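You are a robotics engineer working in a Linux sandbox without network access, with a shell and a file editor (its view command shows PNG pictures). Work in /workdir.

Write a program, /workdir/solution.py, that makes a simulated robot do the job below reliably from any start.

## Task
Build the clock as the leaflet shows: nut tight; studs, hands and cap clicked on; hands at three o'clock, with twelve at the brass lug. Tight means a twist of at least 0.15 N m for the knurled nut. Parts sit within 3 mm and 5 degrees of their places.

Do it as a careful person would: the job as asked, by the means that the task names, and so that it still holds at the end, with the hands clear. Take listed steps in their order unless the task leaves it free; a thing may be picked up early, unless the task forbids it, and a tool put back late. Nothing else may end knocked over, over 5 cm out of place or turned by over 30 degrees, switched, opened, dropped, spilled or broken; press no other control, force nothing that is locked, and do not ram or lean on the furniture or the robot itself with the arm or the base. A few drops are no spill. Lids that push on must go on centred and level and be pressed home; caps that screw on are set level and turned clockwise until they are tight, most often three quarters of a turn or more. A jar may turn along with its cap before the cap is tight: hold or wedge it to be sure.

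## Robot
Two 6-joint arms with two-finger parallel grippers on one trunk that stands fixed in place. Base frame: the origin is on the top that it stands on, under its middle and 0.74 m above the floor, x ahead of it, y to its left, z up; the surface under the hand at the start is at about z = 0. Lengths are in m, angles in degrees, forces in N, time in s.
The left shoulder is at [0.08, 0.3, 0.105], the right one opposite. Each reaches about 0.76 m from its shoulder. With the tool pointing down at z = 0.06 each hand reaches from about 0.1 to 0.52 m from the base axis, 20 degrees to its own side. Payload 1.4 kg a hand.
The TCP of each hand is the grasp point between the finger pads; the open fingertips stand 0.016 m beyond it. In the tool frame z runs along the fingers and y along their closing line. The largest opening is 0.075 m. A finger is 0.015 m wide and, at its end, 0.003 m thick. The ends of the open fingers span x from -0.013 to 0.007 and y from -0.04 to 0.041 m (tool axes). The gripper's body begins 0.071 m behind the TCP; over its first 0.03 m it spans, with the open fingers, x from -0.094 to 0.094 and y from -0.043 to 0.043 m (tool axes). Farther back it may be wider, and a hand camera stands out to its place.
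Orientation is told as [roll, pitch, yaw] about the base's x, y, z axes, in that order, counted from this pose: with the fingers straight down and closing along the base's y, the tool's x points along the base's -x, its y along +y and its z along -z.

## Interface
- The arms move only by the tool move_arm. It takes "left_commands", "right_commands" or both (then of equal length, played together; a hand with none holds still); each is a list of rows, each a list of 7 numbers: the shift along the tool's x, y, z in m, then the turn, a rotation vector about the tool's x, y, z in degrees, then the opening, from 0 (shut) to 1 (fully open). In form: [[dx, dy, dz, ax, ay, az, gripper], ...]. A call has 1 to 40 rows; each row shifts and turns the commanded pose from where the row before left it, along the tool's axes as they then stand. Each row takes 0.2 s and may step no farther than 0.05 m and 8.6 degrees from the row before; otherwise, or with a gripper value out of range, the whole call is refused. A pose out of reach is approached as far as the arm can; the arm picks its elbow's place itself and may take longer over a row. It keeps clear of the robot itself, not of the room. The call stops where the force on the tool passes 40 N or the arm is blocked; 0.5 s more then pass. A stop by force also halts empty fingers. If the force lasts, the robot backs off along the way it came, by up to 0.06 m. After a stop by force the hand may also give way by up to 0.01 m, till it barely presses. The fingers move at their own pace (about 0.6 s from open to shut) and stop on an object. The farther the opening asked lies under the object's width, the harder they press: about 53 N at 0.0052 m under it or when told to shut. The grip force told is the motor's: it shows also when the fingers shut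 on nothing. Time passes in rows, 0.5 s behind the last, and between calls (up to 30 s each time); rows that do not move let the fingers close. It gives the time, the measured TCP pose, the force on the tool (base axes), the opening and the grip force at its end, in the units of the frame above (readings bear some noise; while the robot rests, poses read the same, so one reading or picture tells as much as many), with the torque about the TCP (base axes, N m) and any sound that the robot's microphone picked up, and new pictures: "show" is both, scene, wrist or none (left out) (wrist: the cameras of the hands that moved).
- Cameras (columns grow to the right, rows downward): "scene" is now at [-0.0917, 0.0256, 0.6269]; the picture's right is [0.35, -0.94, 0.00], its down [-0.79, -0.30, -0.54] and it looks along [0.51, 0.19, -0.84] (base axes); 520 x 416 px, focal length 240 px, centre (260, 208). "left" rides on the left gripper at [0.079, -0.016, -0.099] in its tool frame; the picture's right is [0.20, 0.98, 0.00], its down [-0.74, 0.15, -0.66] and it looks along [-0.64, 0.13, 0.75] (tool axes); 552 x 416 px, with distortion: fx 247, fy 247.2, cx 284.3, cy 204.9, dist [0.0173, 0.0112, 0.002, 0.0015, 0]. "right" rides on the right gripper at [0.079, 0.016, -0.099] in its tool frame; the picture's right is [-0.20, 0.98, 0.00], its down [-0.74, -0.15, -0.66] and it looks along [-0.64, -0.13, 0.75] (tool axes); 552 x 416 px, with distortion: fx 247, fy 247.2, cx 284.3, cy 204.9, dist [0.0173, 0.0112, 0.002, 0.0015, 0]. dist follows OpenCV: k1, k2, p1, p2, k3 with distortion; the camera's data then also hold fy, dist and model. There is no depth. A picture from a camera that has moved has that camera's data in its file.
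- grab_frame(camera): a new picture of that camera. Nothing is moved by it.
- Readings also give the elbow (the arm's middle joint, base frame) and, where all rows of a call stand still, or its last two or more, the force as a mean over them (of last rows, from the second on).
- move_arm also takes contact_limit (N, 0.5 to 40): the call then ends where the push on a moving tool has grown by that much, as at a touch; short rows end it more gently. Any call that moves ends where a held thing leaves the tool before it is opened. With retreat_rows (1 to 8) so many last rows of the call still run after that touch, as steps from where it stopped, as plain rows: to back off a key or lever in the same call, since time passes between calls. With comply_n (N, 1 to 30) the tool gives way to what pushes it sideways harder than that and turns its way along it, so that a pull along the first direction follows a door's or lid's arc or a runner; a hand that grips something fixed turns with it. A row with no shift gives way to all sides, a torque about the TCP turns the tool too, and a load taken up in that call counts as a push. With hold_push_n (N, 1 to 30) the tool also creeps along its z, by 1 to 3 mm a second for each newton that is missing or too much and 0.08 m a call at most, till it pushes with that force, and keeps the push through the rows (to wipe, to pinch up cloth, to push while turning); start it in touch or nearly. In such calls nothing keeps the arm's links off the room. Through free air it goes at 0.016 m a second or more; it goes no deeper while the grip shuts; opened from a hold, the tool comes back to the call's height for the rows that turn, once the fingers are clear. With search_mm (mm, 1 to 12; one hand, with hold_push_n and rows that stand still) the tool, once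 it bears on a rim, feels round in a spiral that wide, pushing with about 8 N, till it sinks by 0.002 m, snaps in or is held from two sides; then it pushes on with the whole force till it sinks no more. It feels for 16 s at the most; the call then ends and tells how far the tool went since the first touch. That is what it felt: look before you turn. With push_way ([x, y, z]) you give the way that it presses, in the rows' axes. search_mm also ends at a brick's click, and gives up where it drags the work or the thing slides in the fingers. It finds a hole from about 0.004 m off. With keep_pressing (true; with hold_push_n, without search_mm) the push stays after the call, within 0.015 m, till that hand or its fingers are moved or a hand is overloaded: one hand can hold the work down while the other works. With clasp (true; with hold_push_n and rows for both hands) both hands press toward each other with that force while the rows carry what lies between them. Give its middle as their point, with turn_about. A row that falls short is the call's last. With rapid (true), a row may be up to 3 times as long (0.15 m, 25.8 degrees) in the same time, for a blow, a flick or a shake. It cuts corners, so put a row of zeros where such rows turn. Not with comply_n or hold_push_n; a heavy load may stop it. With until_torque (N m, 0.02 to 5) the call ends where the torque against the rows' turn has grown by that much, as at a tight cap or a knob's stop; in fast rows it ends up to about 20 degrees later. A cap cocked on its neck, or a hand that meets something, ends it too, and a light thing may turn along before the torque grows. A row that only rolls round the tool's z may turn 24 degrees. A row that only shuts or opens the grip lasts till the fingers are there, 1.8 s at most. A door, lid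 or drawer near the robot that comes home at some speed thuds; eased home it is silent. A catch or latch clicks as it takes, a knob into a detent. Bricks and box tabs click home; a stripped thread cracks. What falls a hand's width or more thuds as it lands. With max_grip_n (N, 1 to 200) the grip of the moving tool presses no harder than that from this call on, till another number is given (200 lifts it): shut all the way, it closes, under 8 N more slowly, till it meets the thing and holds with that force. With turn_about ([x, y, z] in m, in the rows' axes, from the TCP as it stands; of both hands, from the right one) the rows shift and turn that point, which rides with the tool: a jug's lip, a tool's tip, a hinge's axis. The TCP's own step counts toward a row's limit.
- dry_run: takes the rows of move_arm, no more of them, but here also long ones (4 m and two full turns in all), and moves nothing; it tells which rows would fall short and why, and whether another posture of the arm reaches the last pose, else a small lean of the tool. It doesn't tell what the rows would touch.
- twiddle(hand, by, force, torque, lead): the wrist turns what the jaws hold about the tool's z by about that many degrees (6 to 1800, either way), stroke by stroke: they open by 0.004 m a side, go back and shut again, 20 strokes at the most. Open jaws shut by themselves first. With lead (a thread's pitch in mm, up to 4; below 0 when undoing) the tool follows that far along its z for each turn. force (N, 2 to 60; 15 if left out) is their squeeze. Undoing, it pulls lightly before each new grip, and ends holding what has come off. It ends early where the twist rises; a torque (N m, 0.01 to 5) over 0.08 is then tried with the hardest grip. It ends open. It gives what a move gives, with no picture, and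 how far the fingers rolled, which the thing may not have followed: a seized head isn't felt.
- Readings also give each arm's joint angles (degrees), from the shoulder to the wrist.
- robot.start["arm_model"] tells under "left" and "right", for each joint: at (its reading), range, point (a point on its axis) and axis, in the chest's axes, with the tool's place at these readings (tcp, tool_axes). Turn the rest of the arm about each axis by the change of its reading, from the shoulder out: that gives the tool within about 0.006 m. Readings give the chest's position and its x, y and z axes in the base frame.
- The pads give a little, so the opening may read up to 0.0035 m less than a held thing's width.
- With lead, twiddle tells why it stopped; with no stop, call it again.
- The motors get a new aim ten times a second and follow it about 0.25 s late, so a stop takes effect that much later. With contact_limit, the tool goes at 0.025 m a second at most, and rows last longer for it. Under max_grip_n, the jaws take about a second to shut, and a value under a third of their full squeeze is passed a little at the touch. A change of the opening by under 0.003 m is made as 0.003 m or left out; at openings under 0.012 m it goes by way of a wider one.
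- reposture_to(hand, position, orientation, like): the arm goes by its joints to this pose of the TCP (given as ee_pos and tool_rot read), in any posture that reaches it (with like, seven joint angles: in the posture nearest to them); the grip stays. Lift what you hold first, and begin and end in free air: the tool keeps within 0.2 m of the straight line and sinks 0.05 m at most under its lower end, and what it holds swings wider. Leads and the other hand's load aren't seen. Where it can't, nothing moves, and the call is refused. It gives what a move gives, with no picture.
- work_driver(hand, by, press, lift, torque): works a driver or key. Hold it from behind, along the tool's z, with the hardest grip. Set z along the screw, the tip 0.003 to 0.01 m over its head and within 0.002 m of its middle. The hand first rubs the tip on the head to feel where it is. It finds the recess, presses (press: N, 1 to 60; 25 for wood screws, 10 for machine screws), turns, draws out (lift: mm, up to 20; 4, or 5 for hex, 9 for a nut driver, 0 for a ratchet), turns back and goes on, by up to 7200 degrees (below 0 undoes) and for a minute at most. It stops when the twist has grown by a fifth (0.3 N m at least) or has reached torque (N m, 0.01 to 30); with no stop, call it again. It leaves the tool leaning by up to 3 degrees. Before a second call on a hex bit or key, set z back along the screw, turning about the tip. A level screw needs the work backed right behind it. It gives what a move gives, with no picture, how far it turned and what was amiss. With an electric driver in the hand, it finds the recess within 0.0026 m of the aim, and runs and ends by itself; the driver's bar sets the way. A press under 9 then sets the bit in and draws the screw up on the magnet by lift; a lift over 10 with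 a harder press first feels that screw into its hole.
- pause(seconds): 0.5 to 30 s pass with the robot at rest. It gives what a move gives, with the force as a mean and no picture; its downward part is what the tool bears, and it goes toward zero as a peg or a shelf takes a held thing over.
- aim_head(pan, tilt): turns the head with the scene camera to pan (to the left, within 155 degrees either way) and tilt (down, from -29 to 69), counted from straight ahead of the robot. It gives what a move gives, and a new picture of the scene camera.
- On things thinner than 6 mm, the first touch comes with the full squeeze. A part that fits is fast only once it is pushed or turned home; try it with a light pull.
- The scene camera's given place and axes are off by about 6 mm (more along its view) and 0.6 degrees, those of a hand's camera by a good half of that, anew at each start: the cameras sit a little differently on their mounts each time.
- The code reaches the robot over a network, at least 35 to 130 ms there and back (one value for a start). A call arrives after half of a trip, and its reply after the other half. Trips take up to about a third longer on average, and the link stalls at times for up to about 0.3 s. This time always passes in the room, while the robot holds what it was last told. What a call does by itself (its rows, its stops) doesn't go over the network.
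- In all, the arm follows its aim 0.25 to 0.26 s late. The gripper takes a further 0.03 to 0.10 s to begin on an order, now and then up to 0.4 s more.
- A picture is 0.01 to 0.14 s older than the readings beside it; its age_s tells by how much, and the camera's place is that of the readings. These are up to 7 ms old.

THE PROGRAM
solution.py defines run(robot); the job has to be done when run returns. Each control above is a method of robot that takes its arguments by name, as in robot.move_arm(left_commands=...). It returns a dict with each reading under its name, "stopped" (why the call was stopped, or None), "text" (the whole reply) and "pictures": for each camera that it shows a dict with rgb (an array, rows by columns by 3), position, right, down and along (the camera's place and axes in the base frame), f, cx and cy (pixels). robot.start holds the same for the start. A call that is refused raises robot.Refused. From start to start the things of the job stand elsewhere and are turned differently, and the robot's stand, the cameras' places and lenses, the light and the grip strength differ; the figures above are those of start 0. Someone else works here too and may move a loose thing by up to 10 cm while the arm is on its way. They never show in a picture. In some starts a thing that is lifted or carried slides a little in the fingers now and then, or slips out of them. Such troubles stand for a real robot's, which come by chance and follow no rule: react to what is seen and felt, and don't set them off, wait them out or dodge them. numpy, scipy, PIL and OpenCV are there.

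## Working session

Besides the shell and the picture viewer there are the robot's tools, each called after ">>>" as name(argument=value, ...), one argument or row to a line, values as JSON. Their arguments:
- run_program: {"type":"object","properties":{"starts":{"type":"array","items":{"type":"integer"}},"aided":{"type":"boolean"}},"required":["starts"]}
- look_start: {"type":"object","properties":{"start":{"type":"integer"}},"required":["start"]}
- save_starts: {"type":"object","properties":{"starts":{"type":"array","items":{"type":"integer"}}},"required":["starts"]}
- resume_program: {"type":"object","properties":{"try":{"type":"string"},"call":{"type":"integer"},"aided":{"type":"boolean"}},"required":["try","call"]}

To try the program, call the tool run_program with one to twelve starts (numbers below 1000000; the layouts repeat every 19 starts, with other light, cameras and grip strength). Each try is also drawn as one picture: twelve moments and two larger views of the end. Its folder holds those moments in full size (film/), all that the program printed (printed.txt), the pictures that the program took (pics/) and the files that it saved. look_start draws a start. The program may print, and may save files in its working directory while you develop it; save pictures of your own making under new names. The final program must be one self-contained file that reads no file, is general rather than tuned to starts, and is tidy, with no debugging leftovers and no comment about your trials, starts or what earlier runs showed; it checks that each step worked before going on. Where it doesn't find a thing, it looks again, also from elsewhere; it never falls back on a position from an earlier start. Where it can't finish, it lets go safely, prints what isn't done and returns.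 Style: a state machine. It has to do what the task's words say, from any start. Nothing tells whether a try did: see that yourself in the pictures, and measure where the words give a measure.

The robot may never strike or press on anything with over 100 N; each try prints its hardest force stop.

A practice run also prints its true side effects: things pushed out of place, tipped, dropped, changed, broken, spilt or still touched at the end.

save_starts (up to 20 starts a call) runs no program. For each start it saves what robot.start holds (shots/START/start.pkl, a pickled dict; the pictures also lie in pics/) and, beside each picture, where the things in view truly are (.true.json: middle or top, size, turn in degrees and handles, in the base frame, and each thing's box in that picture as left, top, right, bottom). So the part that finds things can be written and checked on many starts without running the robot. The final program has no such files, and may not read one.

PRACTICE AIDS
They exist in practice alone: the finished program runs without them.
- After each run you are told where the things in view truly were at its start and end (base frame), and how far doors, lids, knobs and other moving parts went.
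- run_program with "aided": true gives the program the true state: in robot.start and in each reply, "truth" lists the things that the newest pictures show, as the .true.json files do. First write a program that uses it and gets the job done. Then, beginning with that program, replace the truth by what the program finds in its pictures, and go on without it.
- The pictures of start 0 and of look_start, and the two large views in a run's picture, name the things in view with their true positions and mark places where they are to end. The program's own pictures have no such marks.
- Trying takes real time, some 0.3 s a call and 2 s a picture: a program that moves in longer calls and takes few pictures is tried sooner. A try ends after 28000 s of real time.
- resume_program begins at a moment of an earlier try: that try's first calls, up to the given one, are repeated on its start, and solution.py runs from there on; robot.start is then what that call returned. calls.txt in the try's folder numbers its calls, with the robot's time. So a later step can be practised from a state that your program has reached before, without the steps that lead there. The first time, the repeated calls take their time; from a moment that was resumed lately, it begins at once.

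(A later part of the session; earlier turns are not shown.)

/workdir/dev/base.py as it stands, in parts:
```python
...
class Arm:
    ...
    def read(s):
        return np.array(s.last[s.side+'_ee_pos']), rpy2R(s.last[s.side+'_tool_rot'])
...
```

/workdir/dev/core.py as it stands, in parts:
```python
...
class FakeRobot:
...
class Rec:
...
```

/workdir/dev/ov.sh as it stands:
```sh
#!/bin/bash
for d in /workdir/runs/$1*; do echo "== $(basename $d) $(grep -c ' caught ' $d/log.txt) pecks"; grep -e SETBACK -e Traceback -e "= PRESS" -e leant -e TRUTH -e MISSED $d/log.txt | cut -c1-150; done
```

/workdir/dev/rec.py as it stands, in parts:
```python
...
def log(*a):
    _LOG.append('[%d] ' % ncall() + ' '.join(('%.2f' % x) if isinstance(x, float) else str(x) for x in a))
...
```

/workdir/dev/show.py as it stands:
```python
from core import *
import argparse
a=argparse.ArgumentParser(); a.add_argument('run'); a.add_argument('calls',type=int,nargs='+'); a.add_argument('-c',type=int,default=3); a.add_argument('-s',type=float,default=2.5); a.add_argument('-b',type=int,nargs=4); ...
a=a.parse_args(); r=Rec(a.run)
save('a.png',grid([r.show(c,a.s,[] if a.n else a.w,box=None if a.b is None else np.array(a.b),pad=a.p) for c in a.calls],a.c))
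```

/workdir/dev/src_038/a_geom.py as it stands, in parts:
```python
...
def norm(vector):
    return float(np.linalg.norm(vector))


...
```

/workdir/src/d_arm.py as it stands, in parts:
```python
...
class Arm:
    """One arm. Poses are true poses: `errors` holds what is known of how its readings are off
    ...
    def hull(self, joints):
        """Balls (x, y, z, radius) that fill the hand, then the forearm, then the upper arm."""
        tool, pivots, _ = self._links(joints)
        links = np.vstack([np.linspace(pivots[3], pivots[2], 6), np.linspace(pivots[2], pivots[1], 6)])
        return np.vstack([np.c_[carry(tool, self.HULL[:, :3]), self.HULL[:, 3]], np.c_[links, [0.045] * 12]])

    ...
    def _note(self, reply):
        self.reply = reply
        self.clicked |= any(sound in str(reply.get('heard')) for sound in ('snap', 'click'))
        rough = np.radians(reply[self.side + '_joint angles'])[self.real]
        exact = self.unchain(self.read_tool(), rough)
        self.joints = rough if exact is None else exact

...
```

>>> run_program(
  starts=[55,60,61,62,63,64,65,66,67,68,69,70],
  aided=true,
)

```text
start 55: the program ran to its end; ended at 1235 s after 857 calls; force stops 0; side effects: none; picture: runs/041_start55/film.png
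truly, at the start (base frame, m): clock movement middle [0.405, -0.12, 0.027], turned -138.0 degrees; poured clock face middle [0.265, 0.317, 0.034], turned -78.0 degrees; washer middle [0.317, -0.104, 0.018], turned -91.0 degrees; knurled nut middle [0.316, -0.164, 0.019], turned -91.0 degrees; hour stud middle [0.197, -0.096, 0.022], turned -91.0 degrees; hour stud middle [0.197, -0.14, 0.022], turned -91.0 degrees; hour stud middle [0.196, -0.184, 0.022], turned -91.0 degrees; hour stud middle [0.195, -0.228, 0.022], turned -91.0 degrees; hour hand middle [0.277, -0.111, 0.019], turned -91.0 degrees; minute hand middle [0.236, -0.193, 0.019], turned -1.0 degrees; long frame rail middle [0.332, 0.455, 0.011], turned 0.0 degrees; clock leaflet middle [0.608, 0.203, 0.133], turned -102.0 degrees; peg board middle [0.258, -0.163, 0.01], turned -91.0 degrees; clock case middle [0.357, 0.1, 0.021], turned -90.0 degrees; short frame rail middle [0.332, 0.504, 0.011], turned 0.0 degrees; long frame rail middle [0.332, 0.553, 0.011], turned 0.0 degrees
truly, at the end (base frame, m): poured clock face middle [0.337, 0.102, 0.03], turned -91.0 degrees; washer middle [0.336, 0.102, 0.035], turned -148.0 degrees; knurled nut middle [0.337, 0.102, 0.04], turned -39.0 degrees; hour stud middle [0.401, 0.1, 0.04], turned -50.0 degrees; hour stud middle [0.336, 0.037, 0.04], turned 14.0 degrees; hour stud middle [0.273, 0.102, 0.04], turned -41.0 degrees; hour stud middle [0.338, 0.165, 0.04], turned -42.0 degrees; hour hand middle [0.336, 0.085, 0.048], turned -92.0 degrees; minute hand middle [0.367, 0.101, 0.054], turned -91.0 degrees; centre cap middle [0.337, 0.102, 0.063], turned -11.0 degrees; peg board middle [0.257, -0.163, 0.01], turned -91.0 degrees; long frame rail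 middle [0.332, 0.553, 0.011], turned 0.0 degrees; short frame rail middle [0.332, 0.504, 0.011], turned 0.0 degrees; long frame rail middle [0.332, 0.455, 0.011], turned 0.0 degrees; short frame rail middle [0.332, 0.602, 0.011], turned 0.0 degrees; drying puck middle [0.265, 0.316, 0.015], turned -98.0 degrees
The clock is built.

start 60: the program ran to its end; ended at 1191 s after 828 calls; force stops 0; side effects: none; picture: runs/041_start60/film.png
truly, at the start (base frame, m): clock movement middle [0.494, 0.043, 0.027], turned -174.0 degrees; poured clock face middle [0.22, 0.31, 0.034], turned -79.0 degrees; washer middle [0.462, -0.066, 0.018], turned -92.0 degrees; knurled nut middle [0.459, -0.126, 0.019], turned -92.0 degrees; hour hand middle [0.421, -0.071, 0.019], turned -92.0 degrees; minute hand middle [0.378, -0.153, 0.019], turned -2.0 degrees; centre cap middle [0.457, -0.186, 0.021], turned -92.0 degrees; long frame rail middle [0.332, 0.455, 0.011], turned 0.0 degrees; peg board middle [0.401, -0.124, 0.01], turned -92.0 degrees; clock case middle [0.357, 0.1, 0.021], turned -90.0 degrees; short frame rail middle [0.332, 0.504, 0.011], turned 0.0 degrees; long frame rail middle [0.332, 0.553, 0.011], turned 0.0 degrees; short frame rail middle [0.332, 0.602, 0.011], turned 0.0 degrees; clock leaflet middle [0.649, 0.026, 0.133], turned -91.0 degrees
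truly, at the end (base frame, m): poured clock face middle [0.337, 0.102, 0.03], turned -91.0 degrees; washer middle [0.337, 0.102, 0.035], turned 32.0 degrees; knurled nut middle [0.337, 0.102, 0.04], turned 44.0 degrees; hour stud middle [0.401, 0.1, 0.04], turned 5.0 degrees; hour stud middle [0.336, 0.038, 0.04], turned -56.0 degrees; hour stud middle [0.273, 0.103, 0.04], turned -46.0 degrees; hour stud middle [0.338, 0.166, 0.04], turned -22.0 degrees; hour hand middle [0.336, 0.085, 0.048], turned -91.0 degrees; minute hand middle [0.367, 0.101, 0.054], turned -91.0 degrees; centre cap middle [0.337, 0.102, 0.063], turned -40.0 degrees; long frame rail middle [0.332, 0.553, 0.011], turned 0.0 degrees; short frame rail middle [0.332, 0.504, 0.011], turned 0.0 degrees; short frame rail middle [0.332, 0.602, 0.011], turned 0.0 degrees; long frame rail middle [0.332, 0.455, 0.011], turned 0.0 degrees; peg board middle [0.401, -0.123, 0.01], turned -92.0 degrees; drying puck middle [0.219, 0.31, 0.015], turned -99.0 degrees
The clock is built.

start 61: the program ran to its end; ended at 907 s after 658 calls; force stops 0; side effects: none; picture: runs/041_start61/film.png
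truly, at the start (base frame, m): clock movement middle [0.384, -0.111, 0.027], turned -22.0 degrees; poured clock face middle [0.326, 0.346, 0.034], turned -90.0 degrees; washer middle [0.261, -0.038, 0.018], turned -119.0 degrees; knurled nut middle [0.231, -0.091, 0.019], turned -119.0 degrees; hour hand middle [0.222, -0.025, 0.019], turned -119.0 degrees; minute hand middle [0.147, -0.078, 0.019], turned -29.0 degrees; drying puck middle [0.326, 0.346, 0.015], turned -110.0 degrees; clock case middle [0.357, 0.15, 0.021], turned -90.0 degrees; long frame rail middle [0.332, 0.505, 0.011], turned 0.0 degrees; clock leaflet middle [0.623, 0.175, 0.133], turned -74.0 degrees; short frame rail middle [0.332, 0.554, 0.011], turned 0.0 degrees; long frame rail middle [0.332, 0.603, 0.011], turned 0.0 degrees; peg board middle [0.18, -0.062, 0.01], turned -119.0 degrees; short frame rail middle [0.332, 0.652, 0.011], turned 0.0 degrees
truly, at the end (base frame, m): poured clock face middle [0.338, 0.151, 0.03], turned -91.0 degrees; washer middle [0.338, 0.151, 0.035], turned -126.0 degrees; knurled nut middle [0.338, 0.151, 0.04], turned -104.0 degrees; hour stud middle [0.402, 0.15, 0.04], turned -72.0 degrees; hour stud middle [0.337, 0.087, 0.04], turned -79.0 degrees; hour stud middle [0.274, 0.152, 0.04], turned -71.0 degrees; hour stud middle [0.339, 0.215, 0.04], turned -139.0 degrees; hour hand middle [0.338, 0.134, 0.048], turned -92.0 degrees; minute hand middle [0.368, 0.151, 0.054], turned -91.0 degrees; centre cap middle [0.338, 0.151, 0.063], turned 19.0 degrees; short frame rail middle [0.332, 0.554, 0.011], turned 0.0 degrees; long frame rail middle [0.332, 0.505, 0.011], turned 0.0 degrees; long frame rail middle [0.332, 0.603, 0.011], turned 0.0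 degrees; short frame rail middle [0.332, 0.652, 0.011], turned 0.0 degrees; drying puck middle [0.325, 0.343, 0.015], turned -111.0 degrees; peg board middle [0.179, -0.062, 0.01], turned -119.0 degrees
The clock is built.

start 62: the program ran to its end; ended at 947 s after 659 calls; force stops 0; side effects: none; picture: runs/041_start62/film.png
truly, at the start (base frame, m): clock movement middle [0.492, -0.046, 0.027], turned 103.0 degrees; poured clock face middle [0.242, 0.386, 0.034], turned -89.0 degrees; washer middle [0.312, 0.004, 0.018], turned -100.0 degrees; knurled nut middle [0.302, -0.055, 0.019], turned -100.0 degrees; hour stud middle [0.195, 0.031, 0.022], turned -100.0 degrees; hour stud middle [0.188, -0.013, 0.022], turned -100.0 degrees; hour stud middle [0.18, -0.056, 0.022], turned -100.0 degrees; hour stud middle [0.172, -0.099, 0.022], turned -100.0 degrees; hour hand middle [0.272, 0.004, 0.019], turned -100.0 degrees; minute hand middle [0.218, -0.071, 0.019], turned -10.0 degrees; clock case middle [0.357, 0.15, 0.021], turned -90.0 degrees; long frame rail middle [0.332, 0.505, 0.011], turned 0.0 degrees; clock leaflet middle [0.659, 0.202, 0.133], turned -88.0 degrees; short frame rail middle [0.332, 0.554, 0.011], turned 0.0 degrees; peg board middle [0.244, -0.045, 0.01], turned -100.0 degrees; long frame rail middle [0.332, 0.603, 0.011], turned 0.0 degrees
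truly, at the end (base frame, m): poured clock face middle [0.336, 0.152, 0.03], turned -91.0 degrees; washer middle [0.336, 0.152, 0.035], turned -81.0 degrees; knurled nut middle [0.337, 0.152, 0.04], turned -81.0 degrees; hour stud middle [0.401, 0.15, 0.04], turned -60.0 degrees; hour stud middle [0.335, 0.088, 0.04], turned -68.0 degrees; hour stud middle [0.273, 0.153, 0.04], turned -62.0 degrees; hour stud middle [0.338, 0.216, 0.04], turned -43.0 degrees; hour hand middle [0.336, 0.135, 0.048], turned -92.0 degrees; minute hand middle [0.367, 0.151, 0.054], turned -91.0 degrees; centre cap middle [0.337, 0.152, 0.063], turned 38.0 degrees; drying puck middle [0.242, 0.385, 0.015], turned -109.0 degrees; long frame rail middle [0.332, 0.505, 0.011], turned 0.0 degrees; short frame rail middle [0.332, 0.554, 0.011], turned 0.0 degrees; long frame rail middle [0.332, 0.603, 0.011], turned 0.0 degrees; short frame rail middle [0.332, 0.652, 0.011], turned 0.0 degrees; peg board middle [0.243, -0.045, 0.01], turned -100.0 degrees
The clock is built.

start 63: the program ran to its end; ended at 964 s after 681 calls; force stops 0; side effects: none; picture: runs/041_start63/film.png
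truly, at the start (base frame, m): clock movement middle [0.467, -0.094, 0.027], turned -7.0 degrees; poured clock face middle [0.386, 0.338, 0.034], turned -80.0 degrees; washer middle [0.274, -0.035, 0.018], turned -82.0 degrees; knurled nut middle [0.282, -0.095, 0.019], turned -82.0 degrees; hour stud middle [0.154, -0.045, 0.022], turned -82.0 degrees; hour stud middle [0.16, -0.089, 0.022], turned -82.0 degrees; hour stud middle [0.166, -0.132, 0.022], turned -82.0 degrees; hour stud middle [0.172, -0.176, 0.022], turned -82.0 degrees; hour hand middle [0.235, -0.047, 0.019], turned -82.0 degrees; minute hand middle [0.207, -0.135, 0.019], turned 8.0 degrees; drying puck middle [0.386, 0.338, 0.015], turned -100.0 degrees; clock case middle [0.357, 0.15, 0.021], turned -90.0 degrees; long frame rail middle [0.332, 0.505, 0.011], turned 0.0 degrees; short frame rail middle [0.332, 0.554, 0.011], turned 0.0 degrees; peg board middle [0.224, -0.102, 0.01], turned -82.0 degrees; clock leaflet middle [0.617, 0.073, 0.133], turned -90.0 degrees
truly, at the end (base frame, m): poured clock face middle [0.337, 0.152, 0.03], turned -91.0 degrees; washer middle [0.337, 0.152, 0.035], turned -48.0 degrees; knurled nut middle [0.337, 0.152, 0.04], turned 7.0 degrees; hour stud middle [0.401, 0.15, 0.04], turned -33.0 degrees; hour stud middle [0.336, 0.088, 0.04], turned -47.0 degrees; hour stud middle [0.273, 0.153, 0.04], turned 20.0 degrees; hour stud middle [0.338, 0.216, 0.04], turned -16.0 degrees; hour hand middle [0.337, 0.135, 0.048], turned -91.0 degrees; minute hand middle [0.367, 0.151, 0.054], turned -91.0 degrees; centre cap middle [0.337, 0.152, 0.063], turned -41.0 degrees; short frame rail middle [0.332, 0.554, 0.011], turned 0.0 degrees; long frame rail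 middle [0.332, 0.603, 0.011], turned 0.0 degrees; long frame rail middle [0.344, 0.498, 0.011], turned 0.0 degrees; short frame rail middle [0.332, 0.652, 0.011], turned 0.0 degrees; peg board middle [0.222, -0.102, 0.01], turned -82.0 degrees; drying puck middle [0.386, 0.338, 0.015], turned -100.0 degrees
The clock is built.

start 64: the program ran to its end; ended at 1252 s after 837 calls; force stops 0; side effects: none; picture: runs/041_start64/film.png
truly, at the start (base frame, m): clock movement middle [0.408, -0.195, 0.027], turned -5.0 degrees; poured clock face middle [0.22, 0.245, 0.034], turned -78.0 degrees; washer middle [0.314, -0.177, 0.018], turned -117.0 degrees; knurled nut middle [0.287, -0.231, 0.019], turned -117.0 degrees; hour stud middle [0.17, -0.197, 0.022], turned -117.0 degrees; hour stud middle [0.15, -0.236, 0.022], turned -117.0 degrees; hour hand middle [0.275, -0.166, 0.019], turned -117.0 degrees; minute hand middle [0.202, -0.222, 0.019], turned -27.0 degrees; long frame rail middle [0.282, 0.405, 0.011], turned 0.0 degrees; clock leaflet middle [0.529, 0.122, 0.133], turned -90.0 degrees; peg board middle [0.235, -0.205, 0.01], turned -117.0 degrees; short frame rail middle [0.282, 0.454, 0.011], turned 0.0 degrees; long frame rail middle [0.282, 0.503, 0.011], turned 0.0 degrees; clock case middle [0.307, 0.05, 0.021], turned -90.0 degrees; short frame rail middle [0.282, 0.552, 0.011], turned 0.0 degrees
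truly, at the end (base frame, m): poured clock face middle [0.286, 0.052, 0.03], turned -91.0 degrees; washer middle [0.286, 0.053, 0.035], turned -46.0 degrees; knurled nut middle [0.287, 0.052, 0.04], turned -85.0 degrees; hour stud middle [0.285, -0.012, 0.04], turned 9.0 degrees; hour stud middle [0.223, 0.053, 0.04], turned -28.0 degrees; hour stud middle [0.288, 0.116, 0.04], turned -108.0 degrees; hour hand middle [0.286, 0.035, 0.048], turned -92.0 degrees; minute hand middle [0.317, 0.051, 0.054], turned -91.0 degrees; centre cap middle [0.287, 0.052, 0.063], turned -25.0 degrees; short frame rail middle [0.282, 0.552, 0.011], turned 0.0 degrees; peg board middle [0.234, -0.205, 0.01], turned -116.0 degrees; long frame rail middle [0.282, 0.503, 0.011], turned 0.0 degrees; short frame rail middle [0.282, 0.454, 0.011], turned 0.0 degrees; long frame rail middle [0.282, 0.405, 0.011], turned 0.0 degrees; back board middle [0.282, 0.73, 0.016], turned -90.0 degrees; drying puck middle [0.22, 0.245, 0.015], turned -98.0 degrees
The clock is built.

start 65: the program ran to its end; ended at 1078 s after 777 calls; force stops 0; side effects: none; picture: runs/041_start65/film.png
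truly, at the start (base frame, m): clock movement middle [0.478, -0.108, 0.027], turned -165.0 degrees; poured clock face middle [0.219, 0.314, 0.034], turned -91.0 degrees; washer middle [0.316, -0.089, 0.018], turned -96.0 degrees; knurled nut middle [0.31, -0.149, 0.019], turned -96.0 degrees; hour stud middle [0.188, -0.157, 0.022], turned -96.0 degrees; hour stud middle [0.183, -0.201, 0.022], turned -96.0 degrees; hour hand middle [0.276, -0.092, 0.019], turned -96.0 degrees; minute hand middle [0.227, -0.17, 0.019], turned -6.0 degrees; clock leaflet middle [0.569, 0.187, 0.133], turned -102.0 degrees; long frame rail middle [0.282, 0.455, 0.011], turned 0.0 degrees; peg board middle [0.252, -0.142, 0.01], turned -96.0 degrees; clock case middle [0.307, 0.1, 0.021], turned -90.0 degrees; short frame rail middle [0.282, 0.504, 0.011], turned 0.0 degrees; long frame rail middle [0.282, 0.553, 0.011], turned 0.0 degrees; short frame rail middle [0.282, 0.602, 0.011], turned 0.0 degrees
truly, at the end (base frame, m): poured clock face middle [0.286, 0.102, 0.03], turned -92.0 degrees; washer middle [0.286, 0.103, 0.035], turned -174.0 degrees; knurled nut middle [0.286, 0.102, 0.04], turned -27.0 degrees; hour stud middle [0.35, 0.1, 0.04], turned -60.0 degrees; hour stud middle [0.285, 0.038, 0.04], turned -43.0 degrees; hour stud middle [0.223, 0.103, 0.04], turned 33.0 degrees; hour stud middle [0.288, 0.166, 0.04], turned -59.0 degrees; hour hand middle [0.286, 0.085, 0.048], turned -93.0 degrees; minute hand middle [0.316, 0.102, 0.054], turned -91.0 degrees; centre cap middle [0.286, 0.102, 0.063], turned -23.0 degrees; long frame rail middle [0.282, 0.553, 0.011], turned 0.0 degrees; short frame rail middle [0.282, 0.504, 0.011], turned 0.0 degrees; short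 frame rail middle [0.282, 0.602, 0.011], turned 0.0 degrees; long frame rail middle [0.282, 0.455, 0.011], turned 0.0 degrees; peg board middle [0.251, -0.142, 0.01], turned -96.0 degrees; drying puck middle [0.219, 0.313, 0.015], turned -110.0 degrees
The clock is built.

start 66: the program ran to its end; ended at 998 s after 686 calls; force stops 0; side effects: none; picture: runs/041_start66/film.png
truly, at the start (base frame, m): clock movement middle [0.305, -0.196, 0.027], turned -59.0 degrees; poured clock face middle [0.317, 0.363, 0.034], turned -100.0 degrees; washer middle [0.417, 0.023, 0.018], turned -86.0 degrees; hour hand middle [0.378, 0.014, 0.019], turned -86.0 degrees; minute hand middle [0.343, -0.072, 0.019], turned 4.0 degrees; centre cap middle [0.425, -0.096, 0.021], turned -86.0 degrees; drying puck middle [0.317, 0.363, 0.015], turned -120.0 degrees; clock case middle [0.357, 0.15, 0.021], turned -90.0 degrees; long frame rail middle [0.332, 0.505, 0.011], turned 0.0 degrees; clock leaflet middle [0.651, 0.251, 0.133], turned -98.0 degrees; peg board middle [0.363, -0.04, 0.01], turned -86.0 degrees; short frame rail middle [0.332, 0.554, 0.011], turned 0.0 degrees; long frame rail middle [0.332, 0.603, 0.011], turned 0.0 degrees; short frame rail middle [0.332, 0.652, 0.011], turned 0.0 degrees
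truly, at the end (base frame, m): poured clock face middle [0.337, 0.152, 0.03], turned -91.0 degrees; washer middle [0.338, 0.152, 0.035], turned -140.0 degrees; knurled nut middle [0.337, 0.152, 0.04], turned -18.0 degrees; hour stud middle [0.401, 0.15, 0.04], turned -60.0 degrees; hour stud middle [0.336, 0.088, 0.04], turned -69.0 degrees; hour stud middle [0.273, 0.153, 0.04], turned -19.0 degrees; hour stud middle [0.338, 0.215, 0.04], turned 62.0 degrees; hour hand middle [0.337, 0.135, 0.048], turned -91.0 degrees; minute hand middle [0.367, 0.151, 0.054], turned -91.0 degrees; centre cap middle [0.337, 0.152, 0.063], turned -17.0 degrees; long frame rail middle [0.332, 0.505, 0.011], turned 0.0 degrees; short frame rail middle [0.332, 0.554, 0.011], turned 0.0 degrees; long frame rail middle [0.332, 0.603, 0.011], turned 0.0 degrees; short frame rail middle [0.332, 0.652, 0.011], turned 0.0 degrees; drying puck middle [0.317, 0.363, 0.015], turned -120.0 degrees; peg board middle [0.363, -0.04, 0.01], turned -86.0 degrees
The clock is built.

start 67: the program ran to its end; ended at 1158 s after 820 calls; force stops 0; side effects: none; picture: runs/041_start67/film.png
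truly, at the start (base frame, m): clock movement middle [0.148, 0.034, 0.027], turned 43.0 degrees; poured clock face middle [0.25, 0.294, 0.034], turned -105.0 degrees; washer middle [0.432, -0.13, 0.018], turned -95.0 degrees; knurled nut middle [0.427, -0.189, 0.019], turned -95.0 degrees; hour hand middle [0.392, -0.133, 0.019], turned -95.0 degrees; minute hand middle [0.344, -0.212, 0.019], turned -5.0 degrees; centre cap middle [0.421, -0.249, 0.021], turned -95.0 degrees; peg board middle [0.368, -0.184, 0.01], turned -95.0 degrees; long frame rail middle [0.332, 0.455, 0.011], turned 0.0 degrees; clock case middle [0.357, 0.1, 0.021], turned -90.0 degrees; short frame rail middle [0.332, 0.504, 0.011], turned 0.0 degrees; clock leaflet middle [0.615, 0.147, 0.133], turned -79.0 degrees; long frame rail middle [0.332, 0.553, 0.011], turned 0.0 degrees; short frame rail middle [0.332, 0.602, 0.011], turned 0.0 degrees
truly, at the end (base frame, m): poured clock face middle [0.337, 0.101, 0.03], turned -91.0 degrees; washer middle [0.336, 0.101, 0.035], turned -43.0 degrees; knurled nut middle [0.337, 0.102, 0.04], turned -37.0 degrees; hour stud middle [0.401, 0.1, 0.04], turned 38.0 degrees; hour stud middle [0.335, 0.038, 0.04], turned -51.0 degrees; hour stud middle [0.273, 0.103, 0.04], turned -44.0 degrees; hour stud middle [0.338, 0.166, 0.04], turned -17.0 degrees; hour hand middle [0.336, 0.085, 0.048], turned -92.0 degrees; minute hand middle [0.367, 0.101, 0.054], turned -92.0 degrees; centre cap middle [0.337, 0.102, 0.063], turned -23.0 degrees; peg board middle [0.368, -0.184, 0.01], turned -95.0 degrees; long frame rail middle [0.332, 0.553, 0.011], turned 0.0 degrees; short frame rail middle [0.332, 0.504, 0.011], turned 0.0 degrees; short frame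 rail middle [0.332, 0.602, 0.011], turned 0.0 degrees; long frame rail middle [0.332, 0.455, 0.011], turned 0.0 degrees; drying puck middle [0.25, 0.294, 0.015], turned -125.0 degrees
The clock is built.

start 68: the program ran to its end; ended at 989 s after 674 calls; force stops 0; side effects: none; picture: runs/041_start68/film.png
truly, at the start (base frame, m): clock movement middle [0.5, 0.004, 0.027], turned 25.0 degrees; poured clock face middle [0.387, 0.367, 0.034], turned -99.0 degrees; washer middle [0.354, -0.009, 0.018], turned -71.0 degrees; knurled nut middle [0.373, -0.066, 0.019], turned -71.0 degrees; hour stud middle [0.253, -0.084, 0.022], turned -71.0 degrees; hour stud middle [0.267, -0.126, 0.022], turned -71.0 degrees; hour stud middle [0.282, -0.167, 0.022], turned -71.0 degrees; hour hand middle [0.318, -0.029, 0.019], turned -71.0 degrees; minute hand middle [0.308, -0.12, 0.019], turned 19.0 degrees; centre cap middle [0.393, -0.122, 0.021], turned -71.0 degrees; drying puck middle [0.387, 0.367, 0.015], turned -119.0 degrees; clock case middle [0.357, 0.15, 0.021], turned -90.0 degrees; long frame rail middle [0.332, 0.505, 0.011], turned 0.0 degrees; peg board middle [0.318, -0.085, 0.01], turned -71.0 degrees; short frame rail middle [0.332, 0.554, 0.011], turned 0.0 degrees; long frame rail middle [0.332, 0.603, 0.011], turned 0.0 degrees
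truly, at the end (base frame, m): poured clock face middle [0.337, 0.152, 0.03], turned -91.0 degrees; washer middle [0.337, 0.152, 0.035], turned -51.0 degrees; knurled nut middle [0.337, 0.152, 0.04], turned 32.0 degrees; hour stud middle [0.401, 0.15, 0.04], turned -33.0 degrees; hour stud middle [0.336, 0.088, 0.04], turned -47.0 degrees; hour stud middle [0.273, 0.153, 0.04], turned 51.0 degrees; hour stud middle [0.338, 0.216, 0.04], turned 12.0 degrees; hour hand middle [0.337, 0.135, 0.048], turned -90.0 degrees; minute hand middle [0.367, 0.151, 0.054], turned -91.0 degrees; centre cap middle [0.337, 0.152, 0.063], turned 3.0 degrees; short frame rail middle [0.332, 0.554, 0.011], turned 0.0 degrees; long frame rail middle [0.332, 0.505, 0.011], turned 0.0 degrees; long frame rail middle [0.332, 0.603, 0.011], turned 0.0 degrees; short frame rail middle [0.332, 0.652, 0.011], turned 0.0 degrees; peg board middle [0.317, -0.085, 0.01], turned -71.0 degrees; drying puck middle [0.387, 0.367, 0.015], turned -119.0 degrees
The clock is built.

start 69: the program ran to its end; ended at 939 s after 662 calls; force stops 0; side effects: none; picture: runs/041_start69/film.png
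truly, at the start (base frame, m): clock movement middle [0.444, 0.02, 0.027], turned 175.0 degrees; poured clock face middle [0.256, 0.348, 0.034], turned -70.0 degrees; washer middle [0.197, 0.004, 0.018], turned -58.0 degrees; knurled nut middle [0.229, -0.047, 0.019], turned -58.0 degrees; hour hand middle [0.167, -0.024, 0.019], turned -58.0 degrees; minute hand middle [0.178, -0.115, 0.019], turned 32.0 degrees; clock case middle [0.357, 0.15, 0.021], turned -90.0 degrees; long frame rail middle [0.332, 0.505, 0.011], turned 0.0 degrees; clock leaflet middle [0.628, 0.201, 0.133], turned -86.0 degrees; short frame rail middle [0.332, 0.554, 0.011], turned 0.0 degrees; long frame rail middle [0.332, 0.603, 0.011], turned 0.0 degrees; peg board middle [0.18, -0.078, 0.01], turned -58.0 degrees; short frame rail middle [0.332, 0.652, 0.011], turned 0.0 degrees
truly, at the end (base frame, m): poured clock face middle [0.338, 0.151, 0.03], turned -90.0 degrees; washer middle [0.338, 0.151, 0.035], turned -19.0 degrees; knurled nut middle [0.338, 0.151, 0.04], turned -31.0 degrees; hour stud middle [0.402, 0.15, 0.04], turned -101.0 degrees; hour stud middle [0.337, 0.087, 0.04], turned -88.0 degrees; hour stud middle [0.274, 0.152, 0.04], turned 19.0 degrees; hour stud middle [0.339, 0.215, 0.04], turned 0.0 degrees; hour hand middle [0.338, 0.134, 0.048], turned -91.0 degrees; minute hand middle [0.368, 0.15, 0.054], turned -91.0 degrees; centre cap middle [0.338, 0.151, 0.063], turned 38.0 degrees; long frame rail middle [0.332, 0.505, 0.011], turned 0.0 degrees; short frame rail middle [0.332, 0.554, 0.011], turned 0.0 degrees; long frame rail middle [0.332, 0.603, 0.011], turned 0.0 degrees; drying puck middle [0.256, 0.348, 0.015], turned -90.0 degrees; short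 frame rail middle [0.332, 0.652, 0.011], turned 0.0 degrees; peg board middle [0.179, -0.079, 0.01], turned -57.0 degrees
The clock is built.

start 70: the program ran to its end; ended at 968 s after 694 calls; force stops 0; side effects: none; picture: runs/041_start70/film.png
truly, at the start (base frame, m): clock movement middle [0.272, -0.272, 0.027], turned 63.0 degrees; poured clock face middle [0.375, 0.345, 0.034], turned -79.0 degrees; washer middle [0.373, 0.004, 0.018], turned -98.0 degrees; knurled nut middle [0.364, -0.056, 0.019], turned -98.0 degrees; hour stud middle [0.237, -0.105, 0.022], turned -98.0 degrees; hour hand middle [0.332, 0.002, 0.019], turned -98.0 degrees; minute hand middle [0.281, -0.074, 0.019], turned -8.0 degrees; centre cap middle [0.356, -0.115, 0.021], turned -98.0 degrees; drying puck middle [0.375, 0.345, 0.015], turned -99.0 degrees; clock case middle [0.357, 0.15, 0.021], turned -90.0 degrees; clock leaflet middle [0.615, 0.265, 0.133], turned -89.0 degrees; long frame rail middle [0.332, 0.505, 0.011], turned 0.0 degrees; short frame rail middle [0.332, 0.554, 0.011], turned 0.0 degrees; peg board middle [0.306, -0.048, 0.01], turned -98.0 degrees; long frame rail middle [0.332, 0.603, 0.011], turned 0.0 degrees; short frame rail middle [0.332, 0.652, 0.011], turned 0.0 degrees
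truly, at the end (base frame, m): poured clock face middle [0.338, 0.151, 0.03], turned -91.0 degrees; washer middle [0.337, 0.151, 0.035], turned -165.0 degrees; knurled nut middle [0.338, 0.151, 0.04], turned -51.0 degrees; hour stud middle [0.402, 0.15, 0.04], turned -67.0 degrees; hour stud middle [0.336, 0.087, 0.04], turned -76.0 degrees; hour stud middle [0.274, 0.152, 0.04], turned -69.0 degrees; hour stud middle [0.339, 0.215, 0.04], turned 43.0 degrees; hour hand middle [0.338, 0.134, 0.048], turned -91.0 degrees; minute hand middle [0.368, 0.15, 0.054], turned -91.0 degrees; centre cap middle [0.338, 0.151, 0.063], turned -54.0 degrees; short frame rail middle [0.332, 0.554, 0.011], turned 0.0 degrees; long frame rail middle [0.332, 0.505, 0.011], turned 0.0 degrees; long frame rail middle [0.332, 0.603, 0.011], turned 0.0 degrees; short frame rail middle [0.332, 0.652, 0.011], turned 0.0 degrees; peg board middle [0.306, -0.048, 0.01], turned -98.0 degrees; drying puck middle [0.373, 0.342, 0.015], turned -99.0 degrees
The clock is built.
```

```bash
cd /workdir; cp -r src dev/src_041; dev/ov.sh 041; for d in runs/041_*; do python - $d <<'E'
import sys,re
L=open(sys.argv[1]+'/log.txt').read().split('\n'); out=[]; name=None; n=0
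for l in L:
    if '===== SET_ON' in l: name=l.split('SET_ON ')[1].split(' t=')[0]; out.append([name,0])
    if ' caught ' in l: out[-1][1]+=1
print(sys.argv[1][-2:],' '.join('%s:%d'%(a[:3],b) for a,b in out))
E
done; grep -H "face plans" runs/041_start63/log.txt | cut -c1-250
```

```text
== 041_start55 10 pecks
[72] SETBACK movement the left hand was stopped in row 10 (left hand): the held thing left the tool
[73] TRUTH movement [([0.215, 0.064, 0.027], -114.0, 0, [0.0, 0.053])]
[411] SETBACK stud at 3 the left hand cannot reach the place
[412] TRUTH stud at 3 [([0.402, 0.1, 0.04], -50.0, 0, [0.034, 0.045]), ([0.196, -0.14, 0.022], -91.0, 0, [0.016, 0.027]), ([0.196, -0.184, 0.022], -91
[425] SETBACK stud at 3 the left hand cannot reach the place
[426] TRUTH stud at 3 [([0.402, 0.1, 0.04], -50.0, 0, [0.034, 0.045]), ([0.196, -0.14, 0.022], -91.0, 0, [0.016, 0.027]), ([0.196, -0.184, 0.022], -91
== 041_start60 15 pecks
[244] SETBACK nut the left hand was stopped in row 12 (left hand): the held thing left the tool
[245] TRUTH nut [([0.315, 0.037, 0.037], 27.0, 0, [0.034, 0.04])]
== 041_start61 22 pecks
== 041_start62 20 pecks
== 041_start63 15 pecks
[92]   ~ move_arm the left forearm leant on something, up to 6 N
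[97] SETBACK face the face is not to be seen in the fingers
== 041_start64 30 pecks
== 041_start65 27 pecks
[725] SETBACK cap the cap does not go on
== 041_start66 16 pecks
== 041_start67 16 pecks
== 041_start68 14 pecks
== 041_start69 13 pecks
== 041_start70 14 pecks
55 mov:0 mov:2 was:0 nut:0 stu:2 stu:1 stu:0 stu:2 hou:0 min:1 cap:2
60 mov:2 was:1 nut:0 nut:0 stu:2 stu:0 stu:2 stu:1 hou:3 min:2 cap:2
61 mov:6 was:0 nut:0 stu:2 stu:3 stu:1 stu:2 hou:4 min:2 cap:2
62 mov:3 was:1 nut:0 stu:3 stu:4 stu:1 stu:2 hou:1 min:3 cap:2
63 mov:2 was:1 nut:0 stu:1 stu:1 stu:1 stu:1 hou:2 min:0 cap:6
64 mov:9 was:0 nut:0 stu:2 stu:1 stu:4 stu:6 hou:1 min:2 cap:5
65 mov:1 was:1 nut:1 stu:1 stu:1 stu:3 stu:1 hou:2 min:0 cap:14 cap:2
66 mov:2 was:2 nut:0 stu:2 stu:3 stu:3 stu:1 hou:1 min:1 cap:1
67 mov:0 was:1 nut:0 stu:1 stu:5 stu:2 stu:1 hou:2 min:4 cap:0
68 mov:3 was:1 nut:0 stu:1 stu:1 stu:0 stu:1 hou:3 min:1 cap:3
69 mov:0 was:0 nut:1 stu:1 stu:3 stu:1 stu:1 hou:3 min:1 cap:2
70 mov:1 was:0 nut:0 stu:1 stu:1 stu:1 stu:2 hou:1 min:3 cap:4
runs/041_start63/log.txt:[86] face plans [(24, 'left', -1, -48, 24, -58), (25, 'left', 1, 30, 28, 20), (25, 'right', 1, 90, 33, 80), (25, 'left', -1, -48, 28, -58)]
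```

```bash
cd /workdir; sed -n '/LIFT_FACE/,/CHECK_FACE/p' runs/041_start63/log.txt | grep -v -e settle | cut -c1-190 | head -22; echo; awk '/^\[39[0-9]\] ===== PICK/,/^\[44[0-9]\]/' runs/041_start55/log.txt | grep -v -e " touch " -e TRUTH | cut -c1-170 | head -40; cd dev; python show.py 041_start63 88 94 97 -c 3 -s 0.7 -b 0 0 552 416 >/dev/null
```

```text
[86] ===== LIFT_FACE face t=155
[86] face plans [(24, 'left', -1, -48, 24, -58), (25, 'left', 1, 30, 28, 20), (25, 'right', 1, 90, 33, 80), (25, 'left', -1, -48, 28, -58)]
[86] travel left via 0 room 0.00 height 83.80
[88] face by holder 0.99 284 [-3.27  4.1  -3.49  1.73 -0.67  1.31]
[90] at rim [-4.2  -3.53 -4.93  1.   -1.04  0.61]
[92]   ~ move_arm the left forearm leant on something, up to 6 N
[94] lifted left tip [337.6 395.1 107.7] F [-0.7, -0.1, -2.0] T [0.06, 0.07, -0.03] open 7.5 59.00
[94] ===== LAY_FACE face t=175
[94] travel left via 0 room 0.00 height 120.00
[95] travel right via 0 room 0.00 height 155.00
[97] face 0.54 0.21 0.54 [338.8 140.   92.3] [7.9 6.2 4.7] T<[335. 142.  97.] -91.0 9 [ 74. 119.]>
[97] face held [ 2.48 -9.45  1.52 -0.38  2.25  5.33] [ 1.7 -9.2 92.3] [7.9 6.2 5.9]
[97] SETBACK face the face is not to be seen in the fingers
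[97] ===== RECOVER face t=186
[97] recover left tip [300.8 206.9 107.1] F [0.6, 0.8, 1.6] T [0.08, 0.11, -0.04] open 7.5 59.30
[98] ===== LAY_FACE face t=187
[98] travel left via 0 room 0.00 height 120.00
[99] travel right via 0 room 0.00 height 155.00
[101] face 0.55 0.27 0.53 [340.2 139.4  91.7] [ 6.5  7.5 -5.4] T<[336. 141.  95.] -91.0 9 [ 73. 118.]>
[101] face held [  1.79 -10.05   2.41  -0.65   2.16  -5.06] [ 3.1 -9.8 91.7] [ 6.5  7.5 -4.2]
[106] face 0.65 0.38 0.61 [337.5 148.1  71.5] [8.3 3.8 3.8] T<[333. 149.  76.] -86.0 8 [57. 95.]>
[106] face held [-0.14 -0.7  -0.    0.4  -0.07  4.87] [ 0.2 -1.1 71.5] [8.3 3.8 5. ]
Traceback (most recent call last):
  File "/workdir/dev/show.py", line 5, in <module>
    save('a.png',grid([r.show(c,a.s,[] if a.n else a.w,box=None if a.b is None else np.array(a.b),pad=a.p) for c in a.calls],a.c))
                       ~~~~~~^^^^^^^^^^^^^^^^^^^^^^^^^^^^^^^^^^^^^^^^^^^^^^^^^^^^^^^^^^^^^^^^^^^^^^^^^^^^^
  File "/workdir/dev/core.py", line 98, in show
    p=s.pic(call); fs=s.at(call)
  File "/workdir/dev/core.py", line 87, in pic
    d=dict(list(s.calls[call-1][2]['pictures'].values())[-1]); d['rgb']=cv2.imread(s.file[call])[...,::-1]; p=Picture(d); p.call=call; p.rep=s.calls[call-1][2]; p.side=list(p.rep['pictures'])[-1]
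           ~~~~~~~~~~~~~~~~~~~~~~~~~~~~~~~~~~~~~~~~~~~~~^^^^
IndexError: list index out of range
```

View /workdir/pics/a.png

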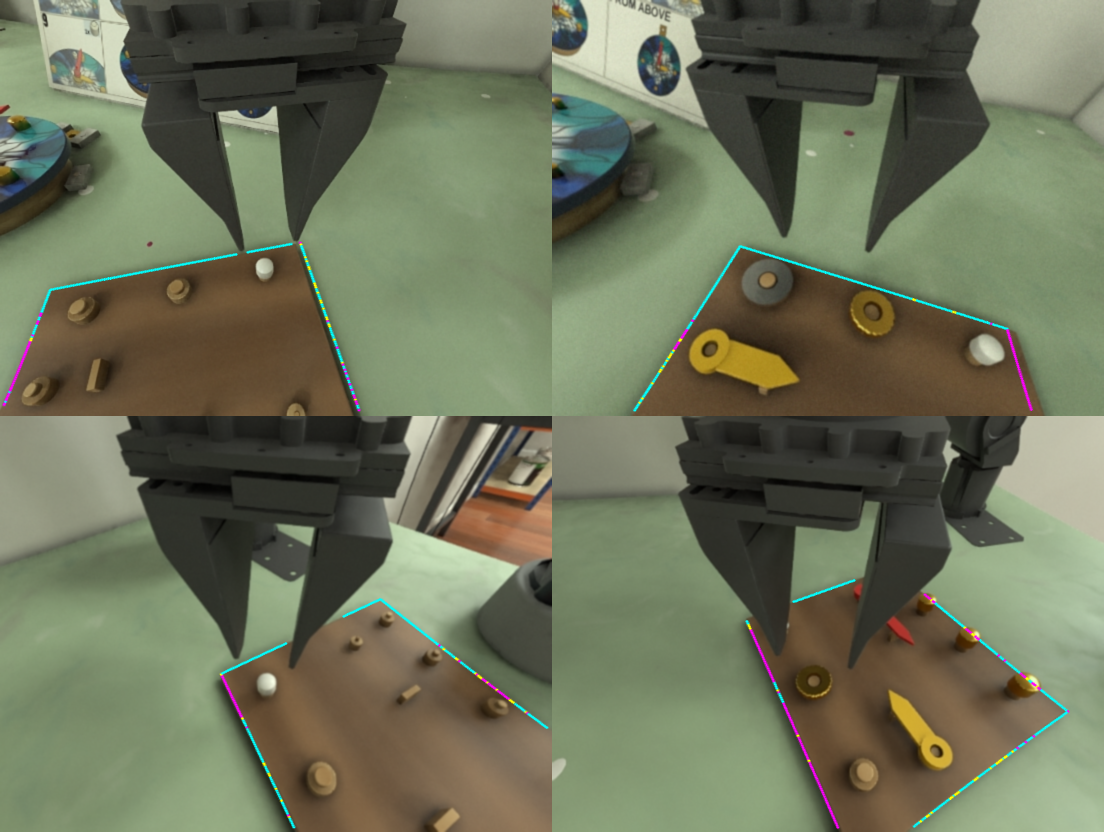

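```bash
cd /workdir; sed -n '/LIFT_FACE/,/CHECK_FACE/p' runs/041_start63/log.txt | grep -v -e settle | cut -c1-150 | tail -12; echo; sed -n '/PICK stud at 3/,/SET_ON stud at 3/p' runs/041_start55/log.txt | grep -v -e " touch " -e TRUTH | cut -c1-170 | head -30; cd dev; python show.py 041_start63 97 101 106 -c 3 -s 0.9 -b 0 0 552 416 >/dev/null
```

```text
[101] face held [  1.79 -10.05   2.41  -0.65   2.16  -5.06] [ 3.1 -9.8 91.7] [ 6.5  7.5 -4.2]
[106] face 0.65 0.38 0.61 [337.5 148.1  71.5] [8.3 3.8 3.8] T<[333. 149.  76.] -86.0 8 [57. 95.]>
[106] face held [-0.14 -0.7  -0.    0.4  -0.07  4.87] [ 0.2 -1.1 71.5] [8.3 3.8 5. ]
[110] face 0.85 0.79 0.86 [336.3 149.   66.2] [ 7.2  3.2 -2.1] T<[334. 151.  71.] -91.0 8 [52. 90.]>
[110] face held [-1.57 -0.06  0.19 -0.08 -1.71 -1.04] [-1.  -0.2 66.2] [ 7.2  3.2 -0.9]
[113] face 0.86 0.96 0.88 [337.3 149.5  61. ] [ 7.5  4.6 -1. ] T<[335. 152.  65.] -90.0 9 [44. 87.]>
[113] face held [ 0.5   0.01 -0.03  0.12 -0.01  0.12] [-0.   0.2 61. ] [7.5 4.6 0.2]
[116] face 0.83 0.88 0.85 [337.7 149.7  56.9] [ 7.5  4.8 -1. ] T<[336. 152.  61.] -90.0 9 [40. 83.]>
[116] face held [ 0.17  0.25  0.36 -0.06 -0.01 -0.06] [ 0.4  0.4 56.9] [7.5 4.8 0.1]
[117] laid [ 0.9 -0.2 50.7] [7.3 4.8 0.5]
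[120] travel left via 0 room -1.52 height 58.00
[121] ===== CHECK_FACE face t=212

[407] ===== PICK stud at 3 t=652
[407] travel left via 0 room 0.00 height 80.00
[409] board 0.71 269 [ 5.29 -2.57  3.13  0.2  -0.37 -0.22]
[409] see stud at 3 0.86 36 [ 2.23 -3.25  0.03  0.    0.    0.  ] T<[ 196. -140.   22.] -91.0 0 [16. 27.]>
[410]    settle [ 0.1  2.  -1.5]
[411]   ~ move_arm left hand out of reach, approached as far as the arm can: row 8 (row 8: the arm would meet the other arm; short by 0.004 m and 0.0 degrees)
[411] SETBACK stud at 3 the left hand cannot reach the place
[411] ===== RECOVER stud at 3 t=662
[411] recover left tip [ 192.9 -140.    19.6] F [0.2, -1.5, 0.3] T [-0.01, 0.0, -0.02] open 30.4 0.00
[415] ===== SEARCH stud at 3 t=665
[415] travel left via 0 room 0.00 height 61.00
[417] travel right via 0 room 0.00 height 46.00
[419] see stud at 3 1.00 32 [-2.25 -0.97 -0.    0.    0.    0.01] T<[ 196. -140.   22.] -91.0 0 [16. 27.]>
[419] ===== PICK stud at 3 t=679
[419] travel right via 0 room 0.00 height 46.00
[420] travel left via 0 room 0.00 height 61.00
[423] board 0.73 264 [ 4.58 -1.79  3.22  0.3  -0.23 -0.25]
[423] see stud at 3 0.83 36 [ 2.06 -2.67  0.02 -0.    0.   -0.19] T<[ 196. -140.   22.] -91.0 0 [16. 27.]>
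[424]    settle [-0.5 -1.9  3.3]
[425]   ~ move_arm left hand out of reach, approached as far as the arm can: row 5 (row 5: the arm would meet the other arm; short by 0.003 m and 0.0 degrees)
[425] SETBACK stud at 3 the left hand cannot reach the place
[425] ===== RECOVER stud at 3 t=696
[425] recover left tip [ 193.8 -144.1   24.2] F [0.5, -1.4, 0.5] T [0.05, 0.01, -0.01] open 30.4 0.00
[429] ===== SEARCH stud at 3 t=699
[429] travel left via 0 room 0.00 height 61.00
[431] travel right via 0 room 0.00 height 46.00
[433] see stud at 3 0.87 32 [-2.   -1.08 -0.   -0.    0.   -0.01] T<[ 196. -140.   22.] -91.0 0 [16. 27.]>
[433] ===== PICK stud at 3 t=713
[433] travel right via 0 room 0.00 height 46.00
[434] travel left via 0 room 0.00 height 61.00
```

View /workdir/pics/a.png

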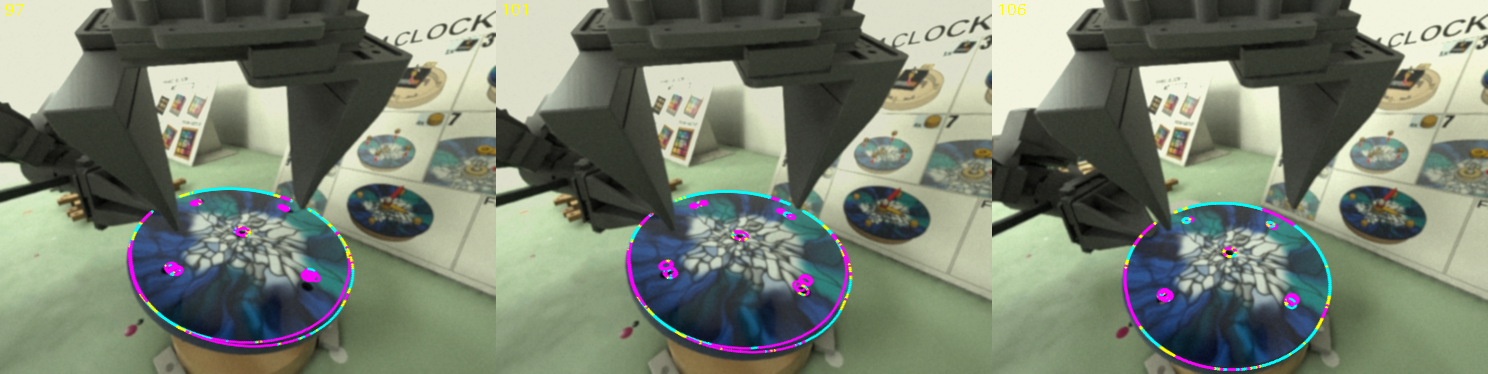

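```bash
cd /workdir/dev; grep -h "would meet" ../runs/03[2-8]_*/log.txt ../runs/041_*/log.txt | cut -c1-160 | head; python - <<'E'
from core import *
r=Rec('041_start55'); st=r.start; arms={s:Arm(type('R',(),dict(start=dict(FakeRobot(0).start,**st)))(),s) for s in ('left','right')}
for c in (410,411,425,437,438,439,440):
    rep=r.calls[c-1][2]
    if 'left_ee_pos' not in rep: continue
    for a in arms.values(): a._note(rep)
    L,R=[a.hull(a.joints) for a in arms.values()]
    D=np.linalg.norm(L[:,None,:3]-R[:,:3],axis=2)-L[:,3:]-R[:,3]; i,j=np.unravel_index(D.argmin(),D.shape)
    print(c,rep['left_joint angles'],rep['left_ee_pos'],rep['right_joint angles'],round(D.min(),3),i,j,L[i],R[j])
E
```

```text
[411]   ~ move_arm left hand out of reach, approached as far as the arm can: row 8 (row 8: the arm would meet the other arm; short by 0.004 m and 0.0 degrees)
[425]   ~ move_arm left hand out of reach, approached as far as the arm can: row 5 (row 5: the arm would meet the other arm; short by 0.003 m and 0.0 degrees)
410 [82.9, 48.9, 0.0, 50.8, 72.0, 90.9, -66.6] [0.1631, -0.1786, 0.0564] [-3.4, -1.7, 0.0, 101.7, 80.3, 90.4, -1.3] 0.024 3 18 [ 0.1084 -0.1969  0.143   0.04  ] [ 0.0785 -0.301   0.1578  0.045 ]
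411 [83.0, 48.7, 0.0, 53.9, 69.4, 90.9, -66.5] [0.1622, -0.1773, 0.0443] [-3.4, -1.7, 0.0, 101.7, 80.3, 90.4, -1.3] 0.027 3 19 [ 0.1076 -0.1961  0.1309  0.04  ] [ 0.0801 -0.3011  0.105   0.045 ]
425 [82.9, 49.7, 0.0, 51.1, 70.9, 90.9, -66.3] [0.1631, -0.1813, 0.0491] [-2.9, -1.8, 0.0, 101.8, 80.1, 90.6, -1.3] 0.023 3 18 [ 0.1086 -0.1998  0.1358  0.04  ] [ 0.0784 -0.3009  0.1578  0.045 ]
438 [82.7, 48.6, 0.0, 50.7, 72.0, 90.8, -66.8] [0.1646, -0.1792, 0.0591] [-3.1, -1.6, 0.0, 101.6, 80.1, 90.7, -1.6] 0.024 3 18 [ 0.1101 -0.1969  0.1459  0.04  ] [ 0.0785 -0.3009  0.1578  0.045 ]
439 [82.8, 48.8, 0.0, 52.7, 69.8, 90.8, -66.7] [0.1638, -0.1805, 0.0496] [-3.1, -1.6, 0.0, 101.6, 80.1, 90.7, -1.6] 0.024 3 18 [ 0.1093 -0.1982  0.1364  0.04  ] [ 0.0785 -0.3009  0.1578  0.045 ]
440 [82.8, 48.8, 0.0, 53.6, 69.2, 90.8, -66.7] [0.1635, -0.1795, 0.0458] [-3.1, -1.6, 0.0, 101.6, 80.1, 90.7, -1.6] 0.026 3 18 [ 0.109  -0.1976  0.1326  0.04  ] [ 0.0785 -0.3009  0.1578  0.045 ]
```

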